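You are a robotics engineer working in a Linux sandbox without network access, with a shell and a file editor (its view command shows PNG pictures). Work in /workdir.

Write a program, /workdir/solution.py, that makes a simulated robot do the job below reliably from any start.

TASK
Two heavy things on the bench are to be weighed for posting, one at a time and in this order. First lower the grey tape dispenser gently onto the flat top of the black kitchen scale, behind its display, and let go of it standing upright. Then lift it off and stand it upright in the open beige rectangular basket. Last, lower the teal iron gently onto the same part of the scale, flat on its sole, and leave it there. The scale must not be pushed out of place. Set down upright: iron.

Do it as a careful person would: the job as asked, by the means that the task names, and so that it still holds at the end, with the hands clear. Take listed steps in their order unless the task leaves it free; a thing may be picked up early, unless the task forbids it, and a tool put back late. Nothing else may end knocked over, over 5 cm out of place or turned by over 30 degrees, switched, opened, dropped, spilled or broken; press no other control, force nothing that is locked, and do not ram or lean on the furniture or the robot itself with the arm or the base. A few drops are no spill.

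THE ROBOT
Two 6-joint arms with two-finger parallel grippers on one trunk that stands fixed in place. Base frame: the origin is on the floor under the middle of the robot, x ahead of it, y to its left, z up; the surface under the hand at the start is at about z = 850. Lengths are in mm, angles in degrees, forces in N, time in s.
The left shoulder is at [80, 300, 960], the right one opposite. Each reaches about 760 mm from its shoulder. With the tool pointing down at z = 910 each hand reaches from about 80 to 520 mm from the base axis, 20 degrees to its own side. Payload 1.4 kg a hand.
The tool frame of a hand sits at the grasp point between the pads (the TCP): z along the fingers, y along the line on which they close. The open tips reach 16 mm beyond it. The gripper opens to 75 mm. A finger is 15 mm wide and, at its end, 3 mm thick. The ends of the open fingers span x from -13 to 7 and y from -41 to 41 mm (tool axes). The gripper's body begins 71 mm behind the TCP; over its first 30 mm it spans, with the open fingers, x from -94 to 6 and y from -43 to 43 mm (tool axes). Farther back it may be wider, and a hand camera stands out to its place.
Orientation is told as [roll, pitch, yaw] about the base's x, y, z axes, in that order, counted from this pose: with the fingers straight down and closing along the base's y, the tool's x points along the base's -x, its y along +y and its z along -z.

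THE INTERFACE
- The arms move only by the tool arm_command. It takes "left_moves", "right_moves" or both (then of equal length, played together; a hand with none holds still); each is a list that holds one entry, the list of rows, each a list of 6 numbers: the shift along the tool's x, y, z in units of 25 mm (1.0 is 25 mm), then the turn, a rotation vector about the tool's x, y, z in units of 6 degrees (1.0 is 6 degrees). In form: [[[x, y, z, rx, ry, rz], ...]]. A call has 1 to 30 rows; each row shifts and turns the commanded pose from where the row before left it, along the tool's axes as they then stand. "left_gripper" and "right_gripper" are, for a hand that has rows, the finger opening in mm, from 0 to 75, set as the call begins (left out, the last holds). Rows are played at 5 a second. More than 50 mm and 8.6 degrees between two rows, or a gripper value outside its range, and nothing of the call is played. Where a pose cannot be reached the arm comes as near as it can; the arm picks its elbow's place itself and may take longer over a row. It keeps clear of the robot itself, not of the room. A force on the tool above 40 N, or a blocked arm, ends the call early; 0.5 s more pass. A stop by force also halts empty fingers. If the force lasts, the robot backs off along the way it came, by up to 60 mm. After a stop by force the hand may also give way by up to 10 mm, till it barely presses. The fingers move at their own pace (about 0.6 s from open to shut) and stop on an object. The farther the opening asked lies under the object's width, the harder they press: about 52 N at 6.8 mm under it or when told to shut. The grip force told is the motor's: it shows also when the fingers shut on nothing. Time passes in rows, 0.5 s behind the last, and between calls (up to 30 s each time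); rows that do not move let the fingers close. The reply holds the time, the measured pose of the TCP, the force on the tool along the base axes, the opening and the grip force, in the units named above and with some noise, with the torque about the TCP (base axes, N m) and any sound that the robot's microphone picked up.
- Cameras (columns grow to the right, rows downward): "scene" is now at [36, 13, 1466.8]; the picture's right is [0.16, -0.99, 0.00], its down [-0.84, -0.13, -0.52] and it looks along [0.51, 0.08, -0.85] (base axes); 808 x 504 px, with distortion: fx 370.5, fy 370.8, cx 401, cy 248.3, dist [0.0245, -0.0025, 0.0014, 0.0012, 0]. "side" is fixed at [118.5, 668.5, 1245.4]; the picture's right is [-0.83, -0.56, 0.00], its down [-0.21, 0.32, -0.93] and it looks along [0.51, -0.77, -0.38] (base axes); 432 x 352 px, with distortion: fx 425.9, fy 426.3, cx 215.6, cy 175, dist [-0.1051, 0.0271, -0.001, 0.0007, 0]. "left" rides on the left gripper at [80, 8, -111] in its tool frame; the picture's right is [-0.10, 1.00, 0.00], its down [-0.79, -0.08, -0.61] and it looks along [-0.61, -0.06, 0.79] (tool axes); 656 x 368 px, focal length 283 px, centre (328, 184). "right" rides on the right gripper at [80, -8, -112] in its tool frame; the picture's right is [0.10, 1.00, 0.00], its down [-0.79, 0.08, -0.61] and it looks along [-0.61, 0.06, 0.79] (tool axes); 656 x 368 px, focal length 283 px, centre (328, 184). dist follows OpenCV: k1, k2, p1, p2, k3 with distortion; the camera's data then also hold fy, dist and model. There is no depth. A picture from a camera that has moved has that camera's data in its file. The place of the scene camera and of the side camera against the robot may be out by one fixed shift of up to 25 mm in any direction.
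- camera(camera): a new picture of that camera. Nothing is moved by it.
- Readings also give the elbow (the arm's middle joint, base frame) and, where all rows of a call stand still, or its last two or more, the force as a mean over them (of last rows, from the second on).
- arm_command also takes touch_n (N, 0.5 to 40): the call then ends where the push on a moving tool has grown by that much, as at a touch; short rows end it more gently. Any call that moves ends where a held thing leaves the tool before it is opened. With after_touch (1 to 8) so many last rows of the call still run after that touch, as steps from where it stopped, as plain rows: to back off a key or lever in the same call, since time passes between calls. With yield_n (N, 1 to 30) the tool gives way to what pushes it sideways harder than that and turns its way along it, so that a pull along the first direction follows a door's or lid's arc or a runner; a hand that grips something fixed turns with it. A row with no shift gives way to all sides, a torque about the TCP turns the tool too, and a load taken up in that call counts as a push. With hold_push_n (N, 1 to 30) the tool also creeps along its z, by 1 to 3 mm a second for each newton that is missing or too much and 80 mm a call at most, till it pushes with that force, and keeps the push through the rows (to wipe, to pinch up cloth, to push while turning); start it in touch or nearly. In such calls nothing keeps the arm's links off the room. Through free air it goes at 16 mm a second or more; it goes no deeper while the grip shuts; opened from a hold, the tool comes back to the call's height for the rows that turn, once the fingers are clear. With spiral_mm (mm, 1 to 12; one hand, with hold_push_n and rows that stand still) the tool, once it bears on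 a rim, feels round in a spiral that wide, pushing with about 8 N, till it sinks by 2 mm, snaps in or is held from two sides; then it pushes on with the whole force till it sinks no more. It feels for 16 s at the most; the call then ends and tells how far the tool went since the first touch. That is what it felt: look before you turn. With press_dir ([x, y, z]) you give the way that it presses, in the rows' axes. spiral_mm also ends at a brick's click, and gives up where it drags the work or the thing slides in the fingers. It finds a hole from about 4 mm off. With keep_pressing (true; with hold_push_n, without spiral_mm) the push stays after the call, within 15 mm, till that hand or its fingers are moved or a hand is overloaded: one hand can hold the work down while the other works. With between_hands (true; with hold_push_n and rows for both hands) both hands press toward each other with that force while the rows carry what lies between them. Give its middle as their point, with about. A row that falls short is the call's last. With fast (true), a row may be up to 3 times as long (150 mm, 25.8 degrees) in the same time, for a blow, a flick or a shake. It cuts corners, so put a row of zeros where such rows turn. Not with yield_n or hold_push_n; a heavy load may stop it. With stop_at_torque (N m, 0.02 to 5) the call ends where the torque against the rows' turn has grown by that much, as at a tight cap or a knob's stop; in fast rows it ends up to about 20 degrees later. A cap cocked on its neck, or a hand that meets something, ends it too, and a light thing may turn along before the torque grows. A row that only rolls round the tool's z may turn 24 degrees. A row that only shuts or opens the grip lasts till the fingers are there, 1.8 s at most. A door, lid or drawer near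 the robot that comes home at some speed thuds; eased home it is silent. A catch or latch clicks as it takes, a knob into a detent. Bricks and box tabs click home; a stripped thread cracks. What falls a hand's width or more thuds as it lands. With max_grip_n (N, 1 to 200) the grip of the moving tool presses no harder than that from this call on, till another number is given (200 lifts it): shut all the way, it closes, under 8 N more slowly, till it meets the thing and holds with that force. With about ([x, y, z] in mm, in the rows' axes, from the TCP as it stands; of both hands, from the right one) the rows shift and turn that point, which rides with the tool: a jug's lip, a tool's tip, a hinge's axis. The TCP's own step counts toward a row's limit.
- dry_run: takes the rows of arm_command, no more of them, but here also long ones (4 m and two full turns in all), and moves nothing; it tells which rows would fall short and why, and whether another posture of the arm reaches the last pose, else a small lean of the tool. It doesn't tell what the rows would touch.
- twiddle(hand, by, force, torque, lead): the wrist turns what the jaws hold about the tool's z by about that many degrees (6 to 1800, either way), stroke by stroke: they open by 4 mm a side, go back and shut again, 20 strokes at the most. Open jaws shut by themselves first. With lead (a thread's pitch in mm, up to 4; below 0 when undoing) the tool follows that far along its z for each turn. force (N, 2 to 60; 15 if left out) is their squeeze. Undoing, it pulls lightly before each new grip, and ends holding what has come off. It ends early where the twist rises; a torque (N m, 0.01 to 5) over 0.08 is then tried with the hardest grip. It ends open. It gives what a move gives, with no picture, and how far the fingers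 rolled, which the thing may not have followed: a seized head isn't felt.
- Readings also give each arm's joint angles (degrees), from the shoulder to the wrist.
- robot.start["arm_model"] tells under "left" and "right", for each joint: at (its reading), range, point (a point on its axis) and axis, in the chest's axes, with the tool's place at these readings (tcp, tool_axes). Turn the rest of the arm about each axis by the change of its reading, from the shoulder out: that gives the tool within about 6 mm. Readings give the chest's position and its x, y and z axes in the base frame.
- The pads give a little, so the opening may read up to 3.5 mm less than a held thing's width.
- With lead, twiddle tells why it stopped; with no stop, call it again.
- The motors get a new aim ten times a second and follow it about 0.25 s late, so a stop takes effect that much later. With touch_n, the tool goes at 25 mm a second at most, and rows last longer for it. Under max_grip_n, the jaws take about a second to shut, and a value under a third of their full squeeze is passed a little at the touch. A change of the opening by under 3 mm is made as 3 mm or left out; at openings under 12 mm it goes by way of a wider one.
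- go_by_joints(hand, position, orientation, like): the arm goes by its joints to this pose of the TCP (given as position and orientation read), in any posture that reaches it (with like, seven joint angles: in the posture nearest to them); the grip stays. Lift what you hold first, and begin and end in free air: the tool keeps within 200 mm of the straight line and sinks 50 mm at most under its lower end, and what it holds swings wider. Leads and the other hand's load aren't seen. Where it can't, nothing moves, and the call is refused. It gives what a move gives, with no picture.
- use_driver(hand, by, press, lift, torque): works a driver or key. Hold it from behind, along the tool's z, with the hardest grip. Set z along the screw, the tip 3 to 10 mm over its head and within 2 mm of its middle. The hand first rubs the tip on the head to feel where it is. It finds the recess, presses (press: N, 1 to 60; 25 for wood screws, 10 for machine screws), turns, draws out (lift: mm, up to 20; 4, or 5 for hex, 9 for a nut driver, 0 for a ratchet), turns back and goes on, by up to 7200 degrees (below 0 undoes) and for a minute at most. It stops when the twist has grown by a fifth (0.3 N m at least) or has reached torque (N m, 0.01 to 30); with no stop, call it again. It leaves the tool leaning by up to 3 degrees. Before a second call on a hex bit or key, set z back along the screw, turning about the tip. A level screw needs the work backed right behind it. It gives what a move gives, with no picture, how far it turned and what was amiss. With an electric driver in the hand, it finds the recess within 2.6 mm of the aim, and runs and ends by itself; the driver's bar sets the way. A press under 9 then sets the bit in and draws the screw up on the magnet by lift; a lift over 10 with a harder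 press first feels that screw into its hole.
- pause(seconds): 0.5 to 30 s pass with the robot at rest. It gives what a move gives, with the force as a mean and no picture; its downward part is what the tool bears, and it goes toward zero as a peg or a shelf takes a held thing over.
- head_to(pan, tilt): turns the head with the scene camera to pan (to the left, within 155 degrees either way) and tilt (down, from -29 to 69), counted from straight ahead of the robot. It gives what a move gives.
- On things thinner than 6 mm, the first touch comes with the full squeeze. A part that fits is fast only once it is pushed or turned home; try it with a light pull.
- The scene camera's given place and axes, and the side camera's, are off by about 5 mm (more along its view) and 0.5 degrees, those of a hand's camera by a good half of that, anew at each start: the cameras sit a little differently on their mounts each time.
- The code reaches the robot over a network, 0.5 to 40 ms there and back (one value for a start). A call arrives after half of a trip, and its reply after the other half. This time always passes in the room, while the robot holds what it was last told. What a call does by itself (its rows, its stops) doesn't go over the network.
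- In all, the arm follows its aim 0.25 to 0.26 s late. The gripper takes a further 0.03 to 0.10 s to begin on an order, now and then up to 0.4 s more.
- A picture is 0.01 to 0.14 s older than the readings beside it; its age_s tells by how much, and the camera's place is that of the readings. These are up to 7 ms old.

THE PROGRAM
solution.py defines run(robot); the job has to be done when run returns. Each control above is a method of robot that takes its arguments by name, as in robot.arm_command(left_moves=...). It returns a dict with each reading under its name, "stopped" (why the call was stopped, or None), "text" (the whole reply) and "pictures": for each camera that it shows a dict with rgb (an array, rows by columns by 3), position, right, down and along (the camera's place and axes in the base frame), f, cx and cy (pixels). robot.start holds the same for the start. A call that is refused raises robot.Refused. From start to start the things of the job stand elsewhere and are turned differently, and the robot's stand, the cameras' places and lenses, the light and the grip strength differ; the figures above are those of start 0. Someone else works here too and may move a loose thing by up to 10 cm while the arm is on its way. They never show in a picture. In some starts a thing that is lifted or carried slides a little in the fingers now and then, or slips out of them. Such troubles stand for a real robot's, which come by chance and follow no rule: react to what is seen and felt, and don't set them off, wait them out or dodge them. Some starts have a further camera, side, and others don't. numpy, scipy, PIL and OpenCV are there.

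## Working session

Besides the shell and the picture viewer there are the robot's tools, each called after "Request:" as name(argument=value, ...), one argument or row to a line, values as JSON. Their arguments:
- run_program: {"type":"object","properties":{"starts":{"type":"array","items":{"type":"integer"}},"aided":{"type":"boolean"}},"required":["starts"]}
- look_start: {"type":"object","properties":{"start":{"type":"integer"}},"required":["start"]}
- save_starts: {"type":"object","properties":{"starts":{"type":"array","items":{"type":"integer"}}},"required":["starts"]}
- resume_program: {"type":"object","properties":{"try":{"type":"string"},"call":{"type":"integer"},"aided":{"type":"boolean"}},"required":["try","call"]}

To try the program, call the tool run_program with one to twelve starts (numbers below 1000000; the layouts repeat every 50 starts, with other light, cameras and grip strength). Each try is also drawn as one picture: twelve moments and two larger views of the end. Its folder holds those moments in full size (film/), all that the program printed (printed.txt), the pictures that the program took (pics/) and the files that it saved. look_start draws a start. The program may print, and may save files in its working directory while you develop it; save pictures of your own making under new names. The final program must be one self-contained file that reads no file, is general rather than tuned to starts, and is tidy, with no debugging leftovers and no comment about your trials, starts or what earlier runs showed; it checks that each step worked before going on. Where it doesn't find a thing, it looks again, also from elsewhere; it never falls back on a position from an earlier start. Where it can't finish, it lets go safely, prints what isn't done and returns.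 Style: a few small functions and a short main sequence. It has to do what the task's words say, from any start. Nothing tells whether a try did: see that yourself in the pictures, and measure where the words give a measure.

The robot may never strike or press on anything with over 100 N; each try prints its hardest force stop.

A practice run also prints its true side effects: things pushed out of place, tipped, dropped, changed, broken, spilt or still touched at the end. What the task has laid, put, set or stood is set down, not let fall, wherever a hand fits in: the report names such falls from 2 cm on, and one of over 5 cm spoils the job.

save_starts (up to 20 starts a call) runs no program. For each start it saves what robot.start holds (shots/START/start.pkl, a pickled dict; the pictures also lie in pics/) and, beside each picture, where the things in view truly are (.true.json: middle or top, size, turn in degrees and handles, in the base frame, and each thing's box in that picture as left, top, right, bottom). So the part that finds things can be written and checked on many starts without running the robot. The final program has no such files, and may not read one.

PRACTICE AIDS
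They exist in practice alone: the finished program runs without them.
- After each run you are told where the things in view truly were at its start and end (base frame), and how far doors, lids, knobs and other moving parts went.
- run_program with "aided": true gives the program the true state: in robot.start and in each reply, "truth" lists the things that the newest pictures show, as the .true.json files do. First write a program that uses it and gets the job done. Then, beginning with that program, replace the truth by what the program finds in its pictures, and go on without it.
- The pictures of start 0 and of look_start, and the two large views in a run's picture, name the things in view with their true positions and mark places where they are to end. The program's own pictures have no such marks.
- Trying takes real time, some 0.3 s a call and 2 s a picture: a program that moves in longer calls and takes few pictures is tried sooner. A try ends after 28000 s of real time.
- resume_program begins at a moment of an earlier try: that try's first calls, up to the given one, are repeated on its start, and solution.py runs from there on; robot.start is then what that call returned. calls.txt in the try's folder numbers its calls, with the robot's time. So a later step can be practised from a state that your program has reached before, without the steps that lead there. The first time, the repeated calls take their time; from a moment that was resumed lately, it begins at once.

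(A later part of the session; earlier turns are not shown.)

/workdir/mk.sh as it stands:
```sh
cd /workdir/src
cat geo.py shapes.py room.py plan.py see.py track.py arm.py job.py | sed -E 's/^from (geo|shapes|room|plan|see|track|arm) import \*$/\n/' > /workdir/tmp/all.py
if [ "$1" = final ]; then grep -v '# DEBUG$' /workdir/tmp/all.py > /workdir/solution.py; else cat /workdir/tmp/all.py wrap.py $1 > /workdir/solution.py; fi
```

Request:
run_program(
  starts=[20,21,22,23,24,25,26,27,28,29],
)

```text
start 20: the program ran to its end; ended at 255 s after 171 calls; force stops 0; side effects: none; picture: runs/043_start20/film.png
truly, at the start (base frame, mm): tape dispenser middle [400.0, 195.0, 886.0], turned 98.0 degrees; kitchen scale pan top [478.0, 0.0, 868.0], turned -90.0 degrees; scrap basket top [725.0, 183.0, 856.0], turned 54.0 degrees; iron middle [540.0, -221.0, 926.0], turned -18.0 degrees; iron heat dial middle [554.0, -226.0, 929.0], turned to 0.0 degrees (shut 0.0, open 270.0); felt square middle [442.0, 438.0, 851.0], its own corners [[350.0, 548.0, 851.0], [331.0, 352.0, 851.0], [528.0, 332.0, 852.0], [548.0, 528.0, 851.0]], 100% lying open; kitchen scale tare button middle [374.0, -55.0, 869.0], slid to -0.0 (shut 0.0, open 2.0); kitchen scale middle [460.0, 0.0, 859.0], turned -90.0 degrees; tailors chalk drawer middle [536.0, 47.0, 688.0], slid to 0.0 (shut 0.0, open 382.0); foil board middle [170.0, -650.0, 852.0], turned -180.0 degrees; linen square middle [715.0, 436.0, 851.0], its own corners [[606.0, 533.0, 852.0], [615.0, 338.0, 851.0], [812.0, 346.0, 853.0], [803.0, 540.0, 853.0]], 100% lying open; scrap basket middle [725.0, 183.0, 885.0], turned 54.0 degrees
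truly, at the end (base frame, mm): tape dispenser middle [727.0, 179.0, 892.0], turned -162.0 degrees; kitchen scale pan top [478.0, 0.0, 868.0], turned -90.0 degrees; iron middle [479.0, 2.0, 944.0], turned 79.0 degrees; foil board middle [170.0, -650.0, 852.0], turned -180.0 degrees; embossing mill crank middle [50.0, -733.0, 1001.0], turned to 0.0 degrees (shut 0.0, open 1080.0); felt square middle [442.0, 438.0, 851.0], its own corners [[350.0, 548.0, 851.0], [331.0, 352.0, 851.0], [528.0, 332.0, 852.0], [548.0, 528.0, 851.0]], 100% lying open; embossing mill bed middle [150.0, -850.0, 885.0], slid to 0.0 (shut 0.0, open 200.0); embossing mill pattern roll middle [50.0, -850.0, 916.0], turned to 0.0 degrees (shut 0.0, open 360.0)
truly, parts that move: iron heat dial turns from 0 (shut) to 270 (open) degrees: 0 at the start, 0 to 0 on the way, 0 at the end; kitchen scale tare button slides from 0 (shut) to 2 (open) mm: -0 at the start, -0 to -0 on the way, -0 at the end; tailors chalk drawer slides from 0 (shut) to 382 (open) mm: 0 at the start, 0 to 0 on the way, 0 at the end; embossing mill crank turns from 0 (shut) to 1080 (open) degrees: 0 at the start, 0 to 0 on the way, 0 at the end; embossing mill bed slides from 0 (shut) to 200 (open) mm: 0 at the start, 0 to 0 on the way, 0 at the end; drum carder drum turns from 0 (shut) to 360 (open) degrees: 0 at the start, 0 to 0 on the way, 0 at the end; big beads drawer slides from 0 (shut) to 382 (open) mm: 0 at the start, 0 to 0 on the way, 0 at the end; embossing mill pattern roll turns from 0 (shut) to 360 (open) degrees: 0 at the start, 0 to 0 on the way, 0 at the end

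start 21: the program ran to its end; ended at 260 s after 138 calls; force stops 0; side effects: none; picture: runs/043_start21/film.png
truly, at the start (base frame, mm): tape dispenser middle [387.0, 81.0, 886.0], turned 93.0 degrees; kitchen scale pan top [478.0, -150.0, 868.0], turned -90.0 degrees; scrap basket top [566.0, 62.0, 856.0], turned -174.0 degrees; iron middle [601.0, -457.0, 926.0], turned 10.0 degrees; felt square middle [442.0, 288.0, 851.0], its own corners [[350.0, 398.0, 851.0], [331.0, 202.0, 851.0], [528.0, 182.0, 852.0], [548.0, 378.0, 851.0]], 100% lying open; kitchen scale tare button middle [374.0, -205.0, 869.0], slid to -0.0 (shut 0.0, open 2.0); kitchen scale middle [460.0, -150.0, 859.0], turned -90.0 degrees; iron heat dial middle [616.0, -454.0, 929.0], turned to 0.0 degrees (shut 0.0, open 270.0); scrap basket middle [566.0, 62.0, 885.0], turned -174.0 degrees; tailors chalk drawer middle [536.0, -103.0, 688.0], slid to 0.0 (shut 0.0, open 382.0); linen square middle [715.0, 286.0, 851.0], its own corners [[606.0, 383.0, 852.0], [615.0, 188.0, 851.0], [812.0, 196.0, 853.0], [803.0, 390.0, 853.0]], 100% lying open; drum carder drum middle [650.0, 570.0, 960.0], turned to 0.0 degrees (shut 0.0, open 360.0); big beads drawer middle [536.0, -103.0, 510.0], slid to 0.0 (shut 0.0, open 382.0)
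truly, at the end (base frame, mm): tape dispenser middle [566.0, 56.0, 892.0], turned -175.0 degrees; iron middle [468.0, -153.0, 944.0], turned -53.0 degrees; drum carder crank middle [546.0, 570.0, 996.0], turned to 0.0 degrees (shut 0.0, open 360.0); foil board middle [170.0, -800.0, 852.0], turned -180.0 degrees; felt square middle [442.0, 288.0, 851.0], its own corners [[350.0, 398.0, 851.0], [331.0, 202.0, 851.0], [528.0, 182.0, 852.0], [548.0, 378.0, 851.0]], 100% lying open; kitchen scale tare button middle [374.0, -205.0, 869.0], slid to -0.0 (shut 0.0, open 2.0); wool feed board middle [470.0, 770.0, 862.0], turned -90.0 degrees; drum carder drum middle [650.0, 570.0, 960.0], turned to 0.0 degrees (shut 0.0, open 360.0); iron heat dial middle [477.0, -164.0, 947.0], turned to 0.0 degrees (shut 0.0, open 270.0)
truly, parts that move: kitchen scale tare button slides from 0 (shut) to 2 (open) mm: -0 at the start, -0 to -0 on the way, -0 at the end; iron heat dial turns from 0 (shut) to 270 (open) degrees: 0 at the start, 0 to 0 on the way, 0 at the end; tailors chalk drawer slides from 0 (shut) to 382 (open) mm: 0 at the start, 0 to 0 on the way, 0 at the end; drum carder drum turns from 0 (shut) to 360 (open) degrees: 0 at the start, 0 to 0 on the way, 0 at the end; big beads drawer slides from 0 (shut) to 382 (open) mm: 0 at the start, 0 to 0 on the way, 0 at the end; drum carder crank turns from 0 (shut) to 360 (open) degrees: 0 at the start, 0 to 0 on the way, 0 at the end; embossing mill crank turns from 0 (shut) to 1080 (open) degrees: 0 at the start, 0 to 0 on the way, 0 at the end
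Trouble: the dispenser is not where it was.

start 22: the program ran to its end; ended at 233 s after 131 calls; force stops 0; side effects: none; picture: runs/043_start22/film.png
truly, at the start (base frame, mm): tape dispenser middle [411.0, 117.0, 886.0], turned 10.0 degrees; kitchen scale pan top [478.0, -150.0, 868.0], turned -90.0 degrees; scrap basket top [653.0, 81.0, 856.0], turned 176.0 degrees; iron middle [461.0, -513.0, 926.0], turned -27.0 degrees; felt square middle [442.0, 288.0, 851.0], its own corners [[350.0, 398.0, 851.0], [331.0, 202.0, 851.0], [528.0, 182.0, 852.0], [548.0, 378.0, 851.0]], 100% lying open; kitchen scale tare button middle [374.0, -205.0, 869.0], slid to -0.0 (shut 0.0, open 2.0); kitchen scale middle [460.0, -150.0, 859.0], turned -90.0 degrees; iron heat dial middle [474.0, -520.0, 929.0], turned to 0.0 degrees (shut 0.0, open 270.0); tailors chalk drawer middle [536.0, -103.0, 688.0], slid to 0.0 (shut 0.0, open 382.0); linen square middle [715.0, 286.0, 851.0], its own corners [[606.0, 383.0, 852.0], [615.0, 188.0, 851.0], [812.0, 196.0, 853.0], [803.0, 390.0, 853.0]], 100% lying open; scrap basket middle [653.0, 81.0, 885.0], turned 176.0 degrees; drum carder drum middle [650.0, 570.0, 960.0], turned to 0.0 degrees (shut 0.0, open 360.0); big beads drawer middle [536.0, -103.0, 510.0], slid to 0.0 (shut 0.0, open 382.0)
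truly, at the end (base frame, mm): tape dispenser middle [647.0, 82.0, 892.0], turned -10.0 degrees; kitchen scale pan top [478.0, -150.0, 868.0], turned -90.0 degrees; scrap basket top [653.0, 81.0, 856.0], turned 176.0 degrees; iron middle [476.0, -145.0, 944.0], turned 80.0 degrees; drum carder crank middle [546.0, 570.0, 996.0], turned to 0.0 degrees (shut 0.0, open 360.0); foil board middle [170.0, -800.0, 852.0], turned -180.0 degrees; felt square middle [442.0, 288.0, 851.0], its own corners [[350.0, 398.0, 851.0], [331.0, 202.0, 851.0], [528.0, 182.0, 852.0], [548.0, 378.0, 851.0]], 100% lying open; kitchen scale tare button middle [374.0, -205.0, 869.0], slid to -0.0 (shut 0.0, open 2.0); drum carder drum middle [650.0, 570.0, 960.0], turned to 0.0 degrees (shut 0.0, open 360.0); embossing mill crank middle [50.0, -883.0, 1001.0], turned to 0.0 degrees (shut 0.0, open 1080.0)
truly, parts that move: kitchen scale tare button slides from 0 (shut) to 2 (open) mm: -0 at the start, -0 to -0 on the way, -0 at the end; iron heat dial turns from 0 (shut) to 270 (open) degrees: 0 at the start, 0 to 0 on the way, 0 at the end; tailors chalk drawer slides from 0 (shut) to 382 (open) mm: 0 at the start, 0 to 0 on the way, 0 at the end; drum carder drum turns from 0 (shut) to 360 (open) degrees: 0 at the start, 0 to 0 on the way, 0 at the end; big beads drawer slides from 0 (shut) to 382 (open) mm: 0 at the start, 0 to 0 on the way, 0 at the end; embossing mill crank turns from 0 (shut) to 1080 (open) degrees: 0 at the start, 0 to 0 on the way, 0 at the end; drum carder crank turns from 0 (shut) to 360 (open) degrees: 0 at the start, 0 to 0 on the way, 0 at the end

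start 23: the program ran to its end; ended at 445 s after 255 calls; force stops 0; side effects: none; picture: runs/043_start23/film.png
truly, at the start (base frame, mm): tape dispenser middle [478.0, 198.0, 886.0], turned -73.0 degrees; kitchen scale pan top [528.0, -50.0, 868.0], turned -90.0 degrees; scrap basket top [818.0, 117.0, 856.0], turned 66.0 degrees; iron middle [454.0, -388.0, 926.0], turned 170.0 degrees; iron heat dial middle [439.0, -385.0, 929.0], turned to 0.0 degrees (shut 0.0, open 270.0); kitchen scale tare button middle [424.0, -105.0, 869.0], slid to -0.0 (shut 0.0, open 2.0); felt square middle [492.0, 388.0, 851.0], its own corners [[400.0, 498.0, 851.0], [381.0, 302.0, 851.0], [578.0, 282.0, 852.0], [598.0, 478.0, 851.0]], 100% lying open; kitchen scale middle [510.0, -50.0, 859.0], turned -90.0 degrees; tailors chalk drawer middle [586.0, -3.0, 688.0], slid to 0.0 (shut 0.0, open 382.0)
truly, at the end (base frame, mm): tape dispenser middle [782.0, 111.0, 892.0], turned 156.0 degrees; kitchen scale pan top [528.0, -50.0, 868.0], turned -90.0 degrees; iron middle [526.0, -52.0, 944.0], turned -94.0 degrees; foil board middle [220.0, -700.0, 852.0], turned -180.0 degrees; embossing mill crank middle [100.0, -783.0, 1001.0], turned to 0.0 degrees (shut 0.0, open 1080.0); felt square middle [493.0, 388.0, 851.0], its own corners [[400.0, 498.0, 851.0], [382.0, 302.0, 851.0], [580.0, 283.0, 852.0], [598.0, 479.0, 851.0]], 100% lying open; drum carder crank middle [596.0, 670.0, 996.0], turned to 0.0 degrees (shut 0.0, open 360.0); embossing mill bed middle [200.0, -900.0, 885.0], slid to 0.0 (shut 0.0, open 200.0); embossing mill pattern roll middle [100.0, -900.0, 916.0], turned to 0.0 degrees (shut 0.0, open 360.0)
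truly, parts that move: iron heat dial turns from 0 (shut) to 270 (open) degrees: 0 at the start, 0 to 0 on the way, 0 at the end; kitchen scale tare button slides from 0 (shut) to 2 (open) mm: -0 at the start, -0 to -0 on the way, -0 at the end; tailors chalk drawer slides from 0 (shut) to 382 (open) mm: 0 at the start, 0 to 0 on the way, 0 at the end; embossing mill crank turns from 0 (shut) to 1080 (open) degrees: 0 at the start, 0 to 0 on the way, 0 at the end; embossing mill bed slides from 0 (shut) to 200 (open) mm: 0 at the start, 0 to 0 on the way, 0 at the end; drum carder crank turns from 0 (shut) to 360 (open) degrees: 0 at the start, 0 to 0 on the way, 0 at the end; drum carder drum turns from 0 (shut) to 360 (open) degrees: 0 at the start, 0 to 0 on the way, 0 at the end; big beads drawer slides from 0 (shut) to 382 (open) mm: 0 at the start, 0 to 0 on the way, 0 at the end
Trouble: the dispenser is not in the hand.
Trouble: the dispenser is not in the hand.

start 24: the program ran to its end; ended at 233 s after 144 calls; force stops 0; side effects: none; picture: runs/043_start24/film.png
truly, at the start (base frame, mm): tape dispenser middle [437.0, 138.0, 886.0], turned -63.0 degrees; kitchen scale pan top [478.0, -100.0, 868.0], turned -90.0 degrees; scrap basket top [669.0, 115.0, 856.0], turned -97.0 degrees; iron middle [633.0, -376.0, 926.0], turned 37.0 degrees; felt square middle [442.0, 338.0, 851.0], its own corners [[350.0, 448.0, 851.0], [331.0, 252.0, 851.0], [528.0, 232.0, 852.0], [548.0, 428.0, 851.0]], 100% lying open; kitchen scale tare button middle [374.0, -155.0, 869.0], slid to -0.0 (shut 0.0, open 2.0); kitchen scale middle [460.0, -100.0, 859.0], turned -90.0 degrees; iron heat dial middle [645.0, -367.0, 929.0], turned to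 0.0 degrees (shut 0.0, open 270.0); linen square middle [715.0, 336.0, 851.0], its own corners [[606.0, 433.0, 852.0], [615.0, 238.0, 851.0], [812.0, 246.0, 853.0], [803.0, 440.0, 853.0]], 100% lying open; scrap basket middle [669.0, 115.0, 885.0], turned -97.0 degrees; tailors chalk drawer middle [536.0, -53.0, 688.0], slid to 0.0 (shut 0.0, open 382.0); drum carder crank middle [546.0, 620.0, 996.0], turned to 0.0 degrees (shut 0.0, open 360.0); drum carder drum middle [650.0, 620.0, 960.0], turned to 0.0 degrees (shut 0.0, open 360.0)
truly, at the end (base frame, mm): tape dispenser middle [668.0, 115.0, 892.0], turned -8.0 degrees; scrap basket top [668.0, 115.0, 856.0], turned -97.0 degrees; iron middle [481.0, -98.0, 944.0], turned 90.0 degrees; drum carder crank middle [546.0, 620.0, 996.0], turned to 0.0 degrees (shut 0.0, open 360.0); foil board middle [170.0, -750.0, 852.0], turned -180.0 degrees; felt square middle [442.0, 338.0, 851.0], its own corners [[350.0, 448.0, 851.0], [331.0, 252.0, 851.0], [528.0, 232.0, 852.0], [548.0, 428.0, 851.0]], 100% lying open; drum carder drum middle [650.0, 620.0, 960.0], turned to 0.0 degrees (shut 0.0, open 360.0); kitchen scale tare button middle [374.0, -155.0, 869.0], slid to -0.0 (shut 0.0, open 2.0)
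truly, parts that move: kitchen scale tare button slides from 0 (shut) to 2 (open) mm: -0 at the start, -0 to -0 on the way, -0 at the end; iron heat dial turns from 0 (shut) to 270 (open) degrees: 0 at the start, 0 to 0 on the way, 0 at the end; tailors chalk drawer slides from 0 (shut) to 382 (open) mm: 0 at the start, 0 to 0 on the way, 0 at the end; drum carder crank turns from 0 (shut) to 360 (open) degrees: 0 at the start, 0 to 0 on the way, 0 at the end; drum carder drum turns from 0 (shut) to 360 (open) degrees: 0 at the start, 0 to 0 on the way, 0 at the end; embossing mill crank turns from 0 (shut) to 1080 (open) degrees: 0 at the start, 0 to 0 on the way, 0 at the end; big beads drawer slides from 0 (shut) to 382 (open) mm: 0 at the start, 0 to 0 on the way, 0 at the end

start 25: the program ran to its end; ended at 257 s after 172 calls; force stops 0; side effects: none; picture: runs/043_start25/film.png
truly, at the start (base frame, mm): tape dispenser middle [477.0, 251.0, 886.0], turned -148.0 degrees; kitchen scale pan top [578.0, 0.0, 868.0], turned -90.0 degrees; scrap basket top [700.0, 197.0, 856.0], turned 176.0 degrees; iron middle [529.0, -336.0, 926.0], turned -59.0 degrees; iron heat dial middle [537.0, -349.0, 929.0], turned to 0.0 degrees (shut 0.0, open 270.0); felt square middle [542.0, 438.0, 851.0], its own corners [[450.0, 548.0, 851.0], [431.0, 352.0, 851.0], [628.0, 332.0, 852.0], [648.0, 528.0, 851.0]], 100% lying open; kitchen scale tare button middle [474.0, -55.0, 869.0], slid to -0.0 (shut 0.0, open 2.0); kitchen scale middle [560.0, 0.0, 859.0], turned -90.0 degrees; scrap basket middle [700.0, 197.0, 885.0], turned 176.0 degrees; foil board middle [30.0, -650.0, 852.0], turned -180.0 degrees
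truly, at the end (base frame, mm): tape dispenser middle [700.0, 197.0, 892.0], turned 176.0 degrees; kitchen scale pan top [580.0, -4.0, 868.0], turned -87.0 degrees; iron middle [586.0, 1.0, 944.0], turned -80.0 degrees; embossing mill crank middle [150.0, -733.0, 1001.0], turned to 0.0 degrees (shut 0.0, open 1080.0); foil board middle [270.0, -650.0, 852.0], turned -180.0 degrees; foil board middle [30.0, -650.0, 852.0], turned -180.0 degrees; felt square middle [542.0, 438.0, 851.0], its own corners [[450.0, 548.0, 851.0], [431.0, 352.0, 851.0], [628.0, 332.0, 852.0], [648.0, 528.0, 851.0]], 100% lying open; embossing mill bed middle [250.0, -850.0, 885.0], slid to 0.0 (shut 0.0, open 200.0); embossing mill pattern roll middle [150.0, -850.0, 916.0], turned to 0.0 degrees (shut 0.0, open 360.0)
truly, parts that move: iron heat dial turns from 0 (shut) to 270 (open) degrees: 0 at the start, 0 to 0.7 on the way, 0.5 at the end; kitchen scale tare button slides from 0 (shut) to 2 (open) mm: -0 at the start, -0 to -0 on the way, -0 at the end; embossing mill crank turns from 0 (shut) to 1080 (open) degrees: 0 at the start, 0 to 0 on the way, 0 at the end; embossing mill bed slides from 0 (shut) to 200 (open) mm: 0 at the start, 0 to 0 on the way, 0 at the end; embossing mill pattern roll turns from 0 (shut) to 360 (open) degrees: 0 at the start, 0 to 0 on the way, 0 at the end; tailors chalk drawer slides from 0 (shut) to 382 (open) mm: 0 at the start, 0 to 0 on the way, 0 at the end; big beads drawer slides from 0 (shut) to 382 (open) mm: 0 at the start, 0 to 0 on the way, 0 at the end
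Trouble: the dispenser is not where it was.

start 26: the program ran to its end; ended at 268 s after 164 calls; force stops 0; side effects: none; picture: runs/043_start26/film.png
truly, at the start (base frame, mm): tape dispenser middle [352.0, 199.0, 886.0], turned 136.0 degrees; kitchen scale pan top [478.0, 0.0, 868.0], turned -90.0 degrees; scrap basket top [739.0, 149.0, 856.0], turned 20.0 degrees; iron middle [435.0, -307.0, 926.0], turned -93.0 degrees; iron heat dial middle [434.0, -322.0, 929.0], turned to 0.0 degrees (shut 0.0, open 270.0); felt square middle [442.0, 438.0, 851.0], its own corners [[350.0, 548.0, 851.0], [331.0, 352.0, 851.0], [528.0, 332.0, 852.0], [548.0, 528.0, 851.0]], 100% lying open; kitchen scale tare button middle [374.0, -55.0, 869.0], slid to -0.0 (shut 0.0, open 2.0); kitchen scale middle [460.0, 0.0, 859.0], turned -90.0 degrees; linen square middle [715.0, 436.0, 851.0], its own corners [[606.0, 533.0, 852.0], [615.0, 338.0, 851.0], [812.0, 346.0, 853.0], [803.0, 540.0, 853.0]], 100% lying open; tailors chalk drawer middle [536.0, 47.0, 688.0], slid to 0.0 (shut 0.0, open 382.0); scrap basket middle [739.0, 149.0, 885.0], turned 20.0 degrees; foil board middle [170.0, -650.0, 852.0], turned -180.0 degrees
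truly, at the end (base frame, mm): tape dispenser middle [742.0, 138.0, 892.0], turned -179.0 degrees; kitchen scale pan top [478.0, 0.0, 868.0], turned -90.0 degrees; iron middle [477.0, 1.0, 944.0], turned -91.0 degrees; foil board middle [170.0, -650.0, 852.0], turned -180.0 degrees; felt square middle [442.0, 438.0, 851.0], its own corners [[350.0, 548.0, 851.0], [331.0, 352.0, 851.0], [528.0, 332.0, 852.0], [548.0, 528.0, 851.0]], 100% lying open; drum carder crank middle [546.0, 720.0, 996.0], turned to 0.0 degrees (shut 0.0, open 360.0); embossing mill bed middle [150.0, -850.0, 885.0], slid to 0.0 (shut 0.0, open 200.0); foil board middle [-70.0, -650.0, 852.0], turned -180.0 degrees; embossing mill pattern roll middle [50.0, -850.0, 916.0], turned to 0.0 degrees (shut 0.0, open 360.0)
truly, parts that move: iron heat dial turns from 0 (shut) to 270 (open) degrees: 0 at the start, 0 to 0 on the way, 0 at the end; kitchen scale tare button slides from 0 (shut) to 2 (open) mm: -0 at the start, -0 to -0 on the way, -0 at the end; tailors chalk drawer slides from 0 (shut) to 382 (open) mm: 0 at the start, 0 to 0 on the way, 0 at the end; embossing mill crank turns from 0 (shut) to 1080 (open) degrees: 0 at the start, 0 to 0 on the way, 0 at the end; embossing mill bed slides from 0 (shut) to 200 (open) mm: 0 at the start, 0 to 0 on the way, 0 at the end; drum carder crank turns from 0 (shut) to 360 (open) degrees: 0 at the start, 0 to 0 on the way, 0 at the end; big beads drawer slides from 0 (shut) to 382 (open) mm: 0 at the start, 0 to 0 on the way, 0 at the end; embossing mill pattern roll turns from 0 (shut) to 360 (open) degrees: 0 at the start, 0 to 0 on the way, 0 at the end
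Trouble: the dispenser is not where it was.

start 27: the program ran to its end; ended at 299 s after 164 calls; force stops 0; side effects: none; picture: runs/043_start27/film.png
truly, at the start (base frame, mm): tape dispenser middle [412.0, 67.0, 886.0], turned 17.0 degrees; kitchen scale pan top [478.0, -200.0, 868.0], turned -90.0 degrees; scrap basket top [727.0, 16.0, 856.0], turned -176.0 degrees; iron middle [391.0, -442.0, 926.0], turned 21.0 degrees; kitchen scale tare button middle [374.0, -255.0, 869.0], slid to -0.0 (shut 0.0, open 2.0); felt square middle [442.0, 238.0, 851.0], its own corners [[350.0, 348.0, 851.0], [331.0, 152.0, 851.0], [528.0, 132.0, 852.0], [548.0, 328.0, 851.0]], 100% lying open; iron heat dial middle [405.0, -437.0, 929.0], turned to 0.0 degrees (shut 0.0, open 270.0); kitchen scale middle [460.0, -200.0, 859.0], turned -90.0 degrees; drum carder crank middle [546.0, 520.0, 996.0], turned to 0.0 degrees (shut 0.0, open 360.0); linen square middle [715.0, 236.0, 851.0], its own corners [[606.0, 333.0, 852.0], [615.0, 138.0, 851.0], [812.0, 146.0, 853.0], [803.0, 340.0, 853.0]], 100% lying open; tailors chalk drawer middle [536.0, -153.0, 688.0], slid to 0.0 (shut 0.0, open 382.0); drum carder drum middle [650.0, 520.0, 960.0], turned to 0.0 degrees (shut 0.0, open 360.0); wool feed board middle [470.0, 720.0, 862.0], turned -90.0 degrees; scrap basket middle [727.0, 16.0, 885.0], turned -176.0 degrees
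truly, at the end (base frame, mm): tape dispenser middle [729.0, 19.0, 892.0], turned -176.0 degrees; kitchen scale pan top [478.0, -200.0, 868.0], turned -90.0 degrees; iron middle [477.0, -195.0, 944.0], turned 80.0 degrees; drum carder crank middle [546.0, 520.0, 996.0], turned to 0.0 degrees (shut 0.0, open 360.0); kitchen scale tare button middle [374.0, -255.0, 869.0], slid to -0.0 (shut 0.0, open 2.0); wool feed board middle [470.0, 720.0, 862.0], turned -90.0 degrees; foil board middle [170.0, -850.0, 852.0], turned -180.0 degrees; felt square middle [442.0, 238.0, 851.0], its own corners [[350.0, 348.0, 851.0], [331.0, 152.0, 851.0], [528.0, 132.0, 852.0], [548.0, 328.0, 851.0]], 100% lying open; drum carder drum middle [650.0, 520.0, 960.0], turned to 0.0 degrees (shut 0.0, open 360.0); iron heat dial middle [479.0, -181.0, 947.0], turned to 0.0 degrees (shut 0.0, open 270.0); kitchen scale middle [460.0, -200.0, 859.0], turned -90.0 degrees
truly, parts that move: kitchen scale tare button slides from 0 (shut) to 2 (open) mm: -0 at the start, -0 to -0 on the way, -0 at the end; iron heat dial turns from 0 (shut) to 270 (open) degrees: 0 at the start, 0 to 0 on the way, 0 at the end; drum carder crank turns from 0 (shut) to 360 (open) degrees: 0 at the start, 0 to 0 on the way, 0 at the end; tailors chalk drawer slides from 0 (shut) to 382 (open) mm: 0 at the start, 0 to 0 on the way, 0 at the end; drum carder drum turns from 0 (shut) to 360 (open) degrees: 0 at the start, 0 to 0 on the way, 0 at the end; big beads drawer slides from 0 (shut) to 382 (open) mm: 0 at the start, 0 to 0 on the way, 0 at the end
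Trouble: the held thing left the tool.
Trouble: the dispenser is not in the hand.

start 28: the program ran to its end; ended at 379 s after 236 calls; force stops 0; side effects: none; picture: runs/043_start28/film.png
truly, at the start (base frame, mm): tape dispenser middle [390.0, 128.0, 886.0], turned 65.0 degrees; kitchen scale pan top [478.0, -100.0, 868.0], turned -90.0 degrees; scrap basket top [772.0, 81.0, 856.0], turned 158.0 degrees; iron middle [611.0, -426.0, 926.0], turned 123.0 degrees; felt square middle [442.0, 338.0, 851.0], its own corners [[350.0, 448.0, 851.0], [331.0, 252.0, 851.0], [528.0, 232.0, 852.0], [548.0, 428.0, 851.0]], 100% lying open; kitchen scale tare button middle [374.0, -155.0, 869.0], slid to -0.0 (shut 0.0, open 2.0); kitchen scale middle [460.0, -100.0, 859.0], turned -90.0 degrees; iron heat dial middle [603.0, -413.0, 929.0], turned to 0.0 degrees (shut 0.0, open 270.0); linen square middle [715.0, 336.0, 851.0], its own corners [[606.0, 433.0, 852.0], [615.0, 238.0, 851.0], [812.0, 246.0, 853.0], [803.0, 440.0, 853.0]], 100% lying open; tailors chalk drawer middle [536.0, -53.0, 688.0], slid to 0.0 (shut 0.0, open 382.0); drum carder drum middle [650.0, 620.0, 960.0], turned to 0.0 degrees (shut 0.0, open 360.0); scrap basket middle [772.0, 81.0, 885.0], turned 158.0 degrees
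truly, at the end (base frame, mm): tape dispenser middle [773.0, 76.0, 892.0], turned 158.0 degrees; kitchen scale pan top [478.0, -100.0, 868.0], turned -90.0 degrees; iron middle [477.0, -109.0, 944.0], turned -94.0 degrees; drum carder crank middle [546.0, 620.0, 996.0], turned to 0.0 degrees (shut 0.0, open 360.0); foil board middle [170.0, -750.0, 852.0], turned -180.0 degrees; felt square middle [442.0, 338.0, 851.0], its own corners [[350.0, 448.0, 851.0], [331.0, 252.0, 851.0], [528.0, 232.0, 852.0], [548.0, 428.0, 851.0]], 100% lying open; drum carder drum middle [650.0, 620.0, 960.0], turned to 0.0 degrees (shut 0.0, open 360.0); kitchen scale tare button middle [374.0, -155.0, 869.0], slid to -0.0 (shut 0.0, open 2.0)
truly, parts that move: kitchen scale tare button slides from 0 (shut) to 2 (open) mm: -0 at the start, -0 to -0 on the way, -0 at the end; iron heat dial turns from 0 (shut) to 270 (open) degrees: 0 at the start, 0 to 0 on the way, 0 at the end; tailors chalk drawer slides from 0 (shut) to 382 (open) mm: 0 at the start, 0 to 0 on the way, 0 at the end; drum carder drum turns from 0 (shut) to 360 (open) degrees: 0 at the start, 0 to 0 on the way, 0 at the end; drum carder crank turns from 0 (shut) to 360 (open) degrees: 0 at the start, 0 to 0 on the way, 0 at the end; embossing mill crank turns from 0 (shut) to 1080 (open) degrees: 0 at the start, 0 to 0 on the way, 0 at the end; big beads drawer slides from 0 (shut) to 382 (open) mm: 0 at the start, 0 to 0 on the way, 0 at the end
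Trouble: the held thing left the tool.
Trouble: the dispenser is not in the hand.
Trouble: the held thing left the tool.
Trouble: the dispenser is not in the hand.

start 29: the program ran to its end; ended at 284 s after 180 calls; force stops 0; side effects: none; picture: runs/043_start29/film.png
truly, at the start (base frame, mm): tape dispenser middle [443.0, 182.0, 886.0], turned -60.0 degrees; kitchen scale pan top [478.0, 0.0, 868.0], turned -90.0 degrees; scrap basket top [759.0, 226.0, 856.0], turned 0.0 degrees; iron middle [497.0, -271.0, 926.0], turned -168.0 degrees; iron heat dial middle [482.0, -274.0, 929.0], turned to 0.0 degrees (shut 0.0, open 270.0); felt square middle [442.0, 438.0, 851.0], its own corners [[350.0, 548.0, 851.0], [331.0, 352.0, 851.0], [528.0, 332.0, 852.0], [548.0, 528.0, 851.0]], 100% lying open; foil board middle [170.0, -650.0, 852.0], turned -180.0 degrees; kitchen scale middle [460.0, 0.0, 859.0], turned -90.0 degrees; kitchen scale tare button middle [374.0, -55.0, 869.0], slid to -0.0 (shut 0.0, open 2.0); tailors chalk drawer middle [536.0, 47.0, 688.0], slid to 0.0 (shut 0.0, open 382.0); linen square middle [715.0, 436.0, 851.0], its own corners [[606.0, 533.0, 852.0], [615.0, 338.0, 851.0], [812.0, 346.0, 853.0], [803.0, 540.0, 853.0]], 100% lying open
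truly, at the end (base frame, mm): tape dispenser middle [762.0, 227.0, 892.0], turned -179.0 degrees; kitchen scale pan top [478.0, 0.0, 868.0], turned -90.0 degrees; scrap basket top [759.0, 226.0, 856.0], turned 0.0 degrees; iron middle [482.0, 9.0, 944.0], turned -90.0 degrees; foil board middle [170.0, -650.0, 852.0], turned -180.0 degrees; felt square middle [442.0, 438.0, 851.0], its own corners [[350.0, 548.0, 851.0], [331.0, 352.0, 851.0], [528.0, 332.0, 852.0], [548.0, 528.0, 851.0]], 100% lying open; embossing mill crank middle [50.0, -733.0, 1001.0], turned to 0.0 degrees (shut 0.0, open 1080.0); embossing mill bed middle [150.0, -850.0, 885.0], slid to 0.0 (shut 0.0, open 200.0); embossing mill pattern roll middle [50.0, -850.0, 916.0], turned to 0.0 degrees (shut 0.0, open 360.0)
truly, parts that move: iron heat dial turns from 0 (shut) to 270 (open) degrees: 0 at the start, 0 to 0 on the way, 0 at the end; kitchen scale tare button slides from 0 (shut) to 2 (open) mm: -0 at the start, -0 to -0 on the way, -0 at the end; tailors chalk drawer slides from 0 (shut) to 382 (open) mm: 0 at the start, 0 to 0 on the way, 0 at the end; embossing mill crank turns from 0 (shut) to 1080 (open) degrees: 0 at the start, 0 to 0 on the way, 0 at the end; embossing mill bed slides from 0 (shut) to 200 (open) mm: 0 at the start, 0 to 0 on the way, 0 at the end; embossing mill pattern roll turns from 0 (shut) to 360 (open) degrees: 0 at the start, 0 to 0 on the way, 0 at the end; big beads drawer slides from 0 (shut) to 382 (open) mm: 0 at the start, 0 to 0 on the way, 0 at the end; drum carder drum turns from 0 (shut) to 360 (open) degrees: 0 at the start, 0 to 0 on the way, 0 at the end
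Trouble: the dispenser is not where it was.
```

View /workdir/runs/043_start23/film.png

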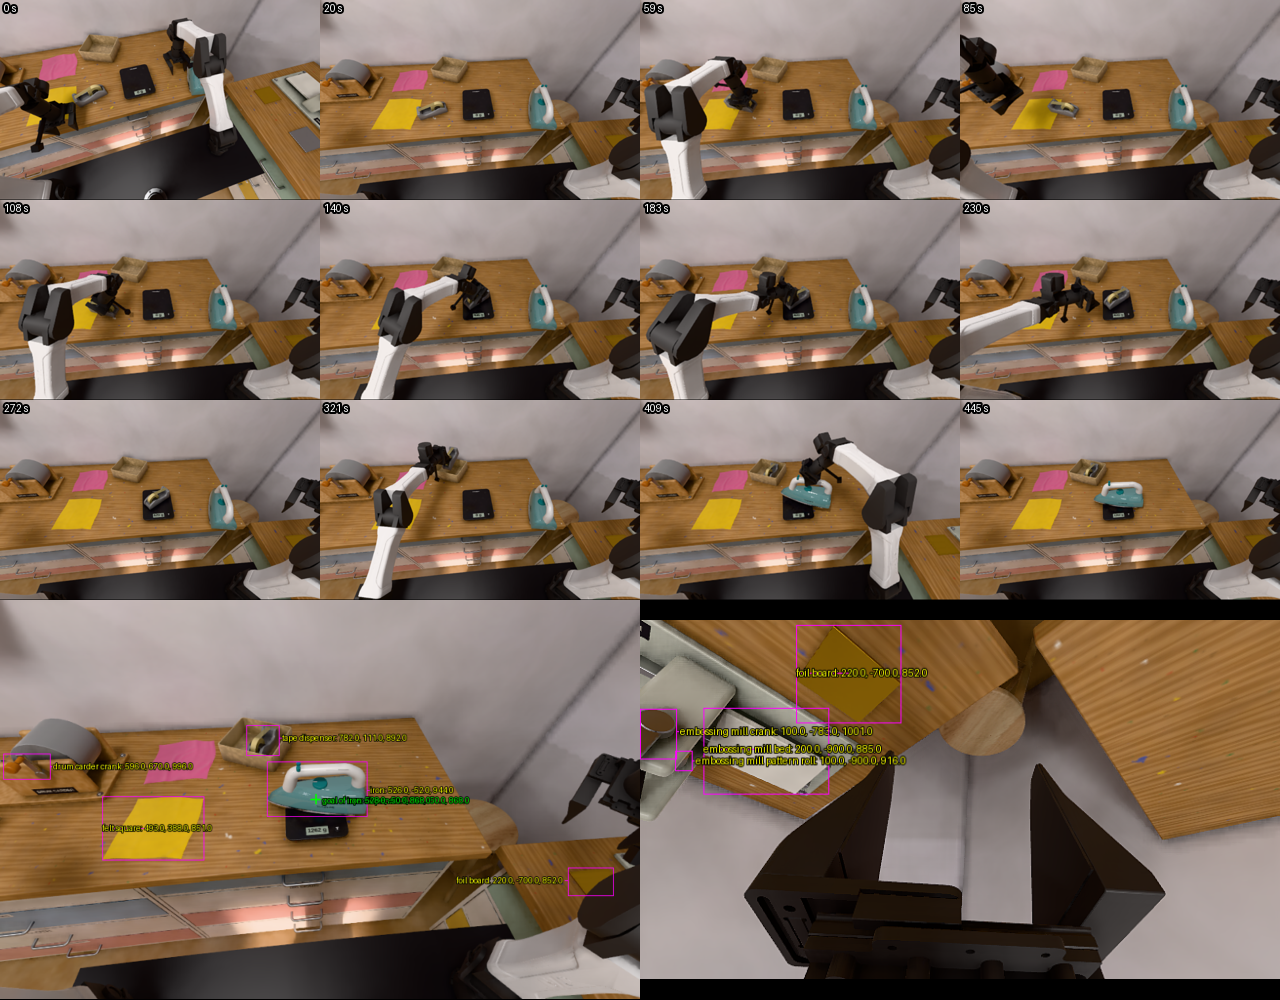

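View /workdir/runs/043_start25/film.png

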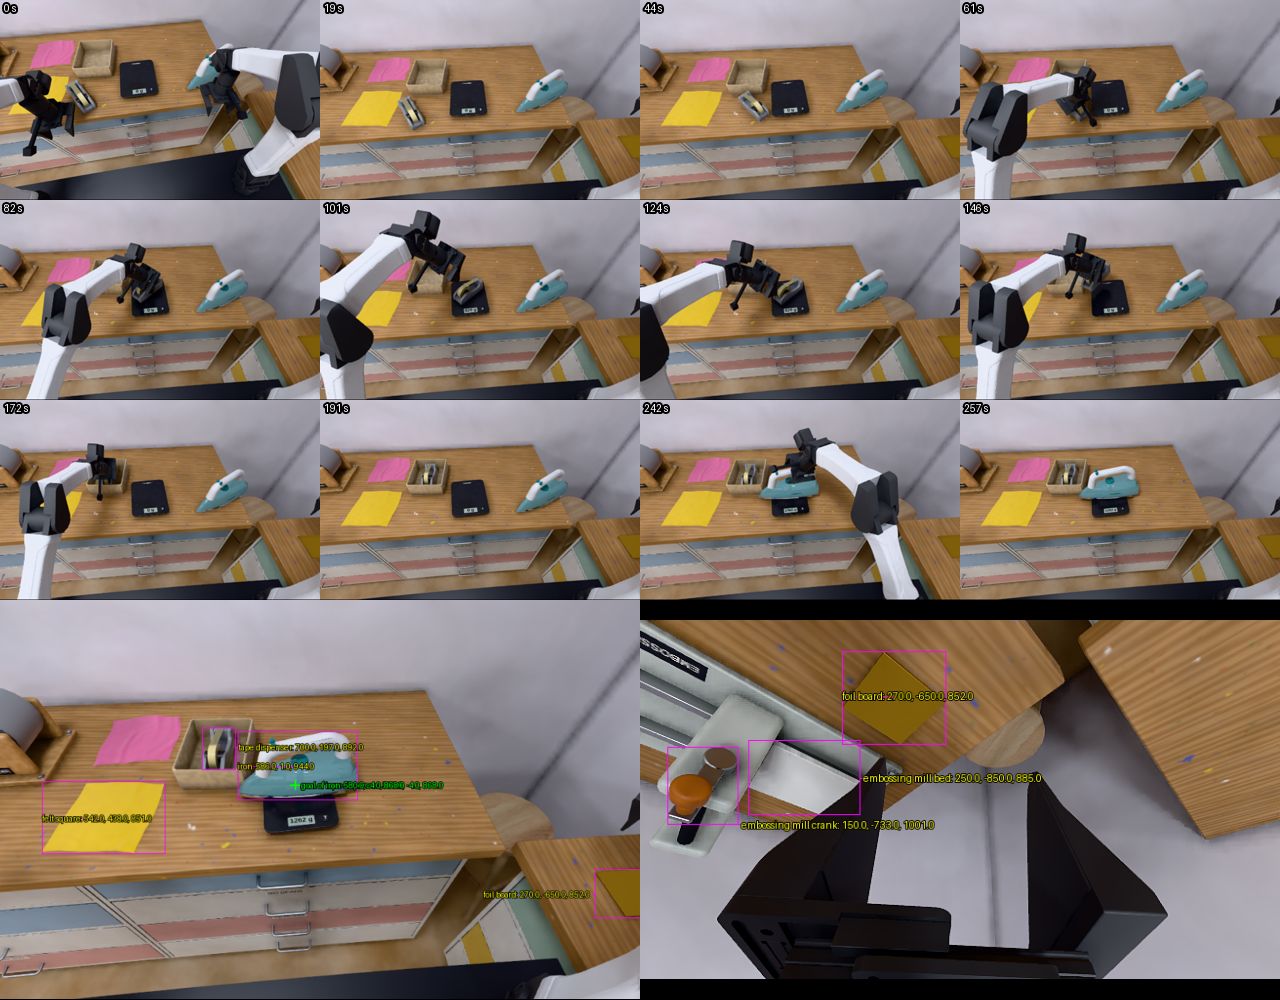

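View /workdir/runs/043_start21/film.png

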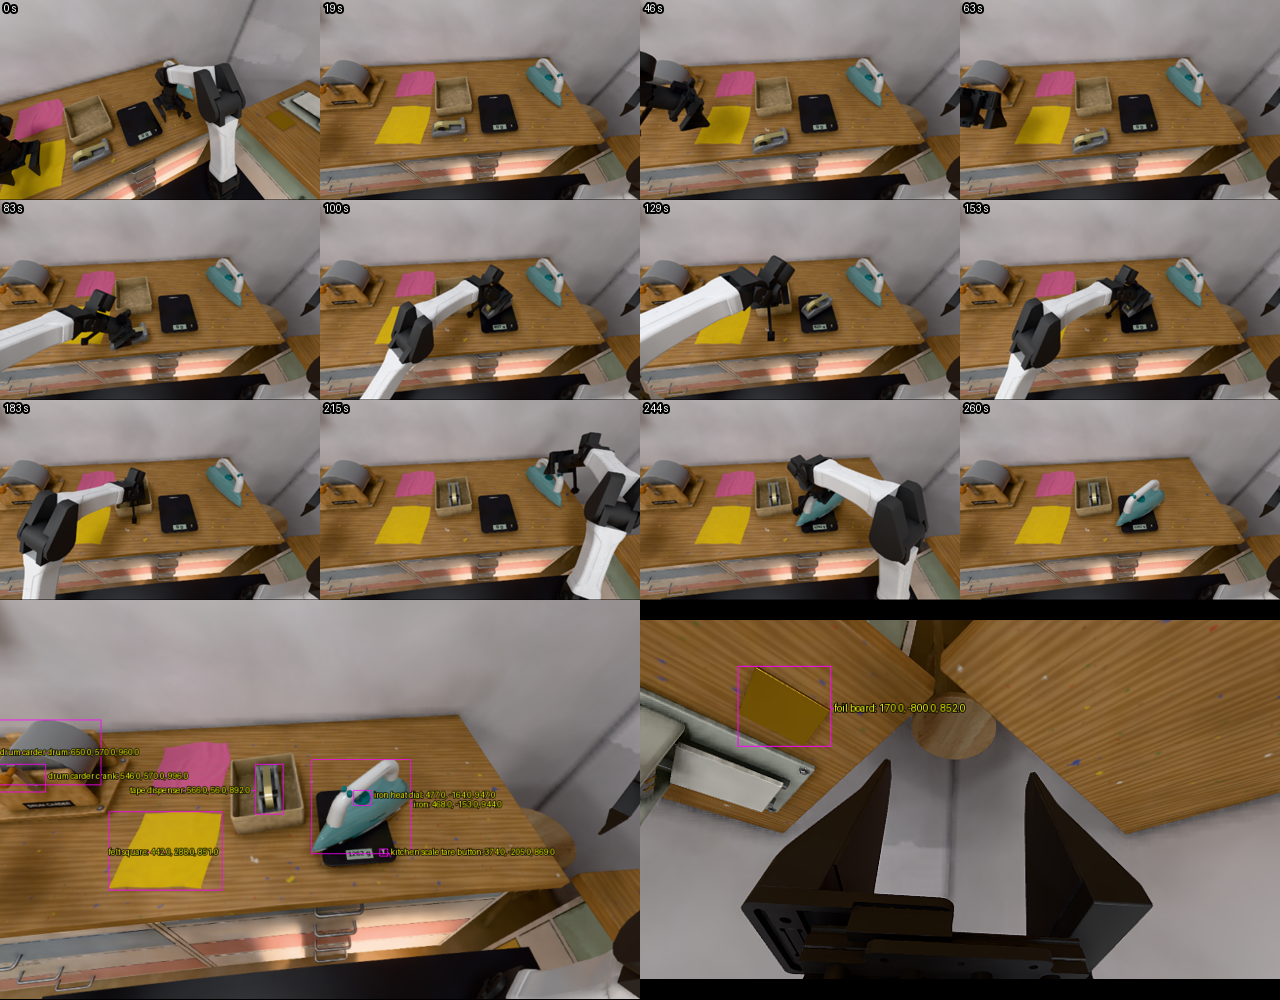

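```bash
cd /workdir && cp solution.py old/final_043.py && sh mk.sh && grep -n "gripper\|camera" runs/043_start23/calls.txt | sed -n 1,60p | cut -c1-110 | head -5
```

```text
8:8 19.6 s camera
11:11 36.3 s camera
13:13 40.1 s camera
18:18 49.4 s camera
21:21 54.1 s camera
```

Request:
run_program(
  starts=[23,25],
  aided=true,
)

```text
start 23: the program ran to its end; ended at 321 s after 202 calls; force stops 0; side effects: none; picture: runs/044_start23/film.png
truly, at the start (base frame, mm): tape dispenser middle [478.0, 198.0, 886.0], turned -73.0 degrees; kitchen scale pan top [528.0, -50.0, 868.0], turned -90.0 degrees; scrap basket top [818.0, 117.0, 856.0], turned 66.0 degrees; iron middle [454.0, -388.0, 926.0], turned 170.0 degrees; iron heat dial middle [439.0, -385.0, 929.0], turned to 0.0 degrees (shut 0.0, open 270.0); kitchen scale tare button middle [424.0, -105.0, 869.0], slid to -0.0 (shut 0.0, open 2.0); felt square middle [492.0, 388.0, 851.0], its own corners [[400.0, 498.0, 851.0], [381.0, 302.0, 851.0], [578.0, 282.0, 852.0], [598.0, 478.0, 851.0]], 100% lying open; kitchen scale middle [510.0, -50.0, 859.0], turned -90.0 degrees; tailors chalk drawer middle [586.0, -3.0, 688.0], slid to 0.0 (shut 0.0, open 382.0)
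truly, at the end (base frame, mm): tape dispenser middle [784.0, 112.0, 892.0], turned 156.0 degrees; kitchen scale pan top [528.0, -50.0, 868.0], turned -90.0 degrees; iron middle [526.0, -55.0, 944.0], turned -100.0 degrees; foil board middle [220.0, -700.0, 852.0], turned -180.0 degrees; embossing mill crank middle [100.0, -783.0, 1001.0], turned to 0.0 degrees (shut 0.0, open 1080.0); felt square middle [493.0, 388.0, 851.0], its own corners [[400.0, 498.0, 851.0], [382.0, 302.0, 851.0], [579.0, 282.0, 852.0], [598.0, 478.0, 851.0]], 100% lying open; drum carder crank middle [596.0, 670.0, 996.0], turned to 0.0 degrees (shut 0.0, open 360.0); embossing mill bed middle [200.0, -900.0, 885.0], slid to 0.0 (shut 0.0, open 200.0); embossing mill pattern roll middle [100.0, -900.0, 916.0], turned to 0.0 degrees (shut 0.0, open 360.0)
truly, parts that move: iron heat dial turns from 0 (shut) to 270 (open) degrees: 0 at the start, 0 to 0 on the way, 0 at the end; kitchen scale tare button slides from 0 (shut) to 2 (open) mm: -0 at the start, -0 to -0 on the way, -0 at the end; tailors chalk drawer slides from 0 (shut) to 382 (open) mm: 0 at the start, 0 to 0 on the way, 0 at the end; embossing mill crank turns from 0 (shut) to 1080 (open) degrees: 0 at the start, 0 to 0 on the way, 0 at the end; embossing mill bed slides from 0 (shut) to 200 (open) mm: 0 at the start, 0 to 0 on the way, 0 at the end; drum carder crank turns from 0 (shut) to 360 (open) degrees: 0 at the start, 0 to 0 on the way, 0 at the end; drum carder drum turns from 0 (shut) to 360 (open) degrees: 0 at the start, 0 to 0 on the way, 0 at the end; big beads drawer slides from 0 (shut) to 382 (open) mm: 0 at the start, 0 to 0 on the way, 0 at the end

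start 25: the program ran to its end; ended at 225 s after 140 calls; force stops 0; side effects: none; picture: runs/044_start25/film.png
truly, at the start (base frame, mm): tape dispenser middle [477.0, 251.0, 886.0], turned -148.0 degrees; kitchen scale pan top [578.0, 0.0, 868.0], turned -90.0 degrees; scrap basket top [700.0, 197.0, 856.0], turned 176.0 degrees; iron middle [529.0, -336.0, 926.0], turned -59.0 degrees; iron heat dial middle [537.0, -349.0, 929.0], turned to 0.0 degrees (shut 0.0, open 270.0); felt square middle [542.0, 438.0, 851.0], its own corners [[450.0, 548.0, 851.0], [431.0, 352.0, 851.0], [628.0, 332.0, 852.0], [648.0, 528.0, 851.0]], 100% lying open; kitchen scale tare button middle [474.0, -55.0, 869.0], slid to -0.0 (shut 0.0, open 2.0); kitchen scale middle [560.0, 0.0, 859.0], turned -90.0 degrees; scrap basket middle [700.0, 197.0, 885.0], turned 176.0 degrees; foil board middle [30.0, -650.0, 852.0], turned -180.0 degrees
truly, at the end (base frame, mm): tape dispenser middle [700.0, 198.0, 892.0], turned 177.0 degrees; kitchen scale pan top [578.0, 0.0, 868.0], turned -90.0 degrees; iron middle [586.0, 10.0, 944.0], turned -82.0 degrees; embossing mill crank middle [150.0, -733.0, 1001.0], turned to 0.0 degrees (shut 0.0, open 1080.0); foil board middle [270.0, -650.0, 852.0], turned -180.0 degrees; foil board middle [30.0, -650.0, 852.0], turned -180.0 degrees; felt square middle [542.0, 438.0, 851.0], its own corners [[450.0, 548.0, 851.0], [431.0, 352.0, 851.0], [628.0, 332.0, 852.0], [648.0, 528.0, 851.0]], 100% lying open; embossing mill bed middle [250.0, -850.0, 885.0], slid to 0.0 (shut 0.0, open 200.0); embossing mill pattern roll middle [150.0, -850.0, 916.0], turned to 0.0 degrees (shut 0.0, open 360.0)
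truly, parts that move: iron heat dial turns from 0 (shut) to 270 (open) degrees: 0 at the start, 0 to 0.7 on the way, 0.1 at the end; kitchen scale tare button slides from 0 (shut) to 2 (open) mm: -0 at the start, -0 to -0 on the way, -0 at the end; embossing mill crank turns from 0 (shut) to 1080 (open) degrees: 0 at the start, 0 to 0 on the way, 0 at the end; embossing mill bed slides from 0 (shut) to 200 (open) mm: 0 at the start, 0 to 0 on the way, 0 at the end; embossing mill pattern roll turns from 0 (shut) to 360 (open) degrees: 0 at the start, 0 to 0 on the way, 0 at the end; tailors chalk drawer slides from 0 (shut) to 382 (open) mm: 0 at the start, 0 to 0 on the way, 0 at the end; big beads drawer slides from 0 (shut) to 382 (open) mm: 0 at the start, 0 to 0 on the way, 0 at the end
```

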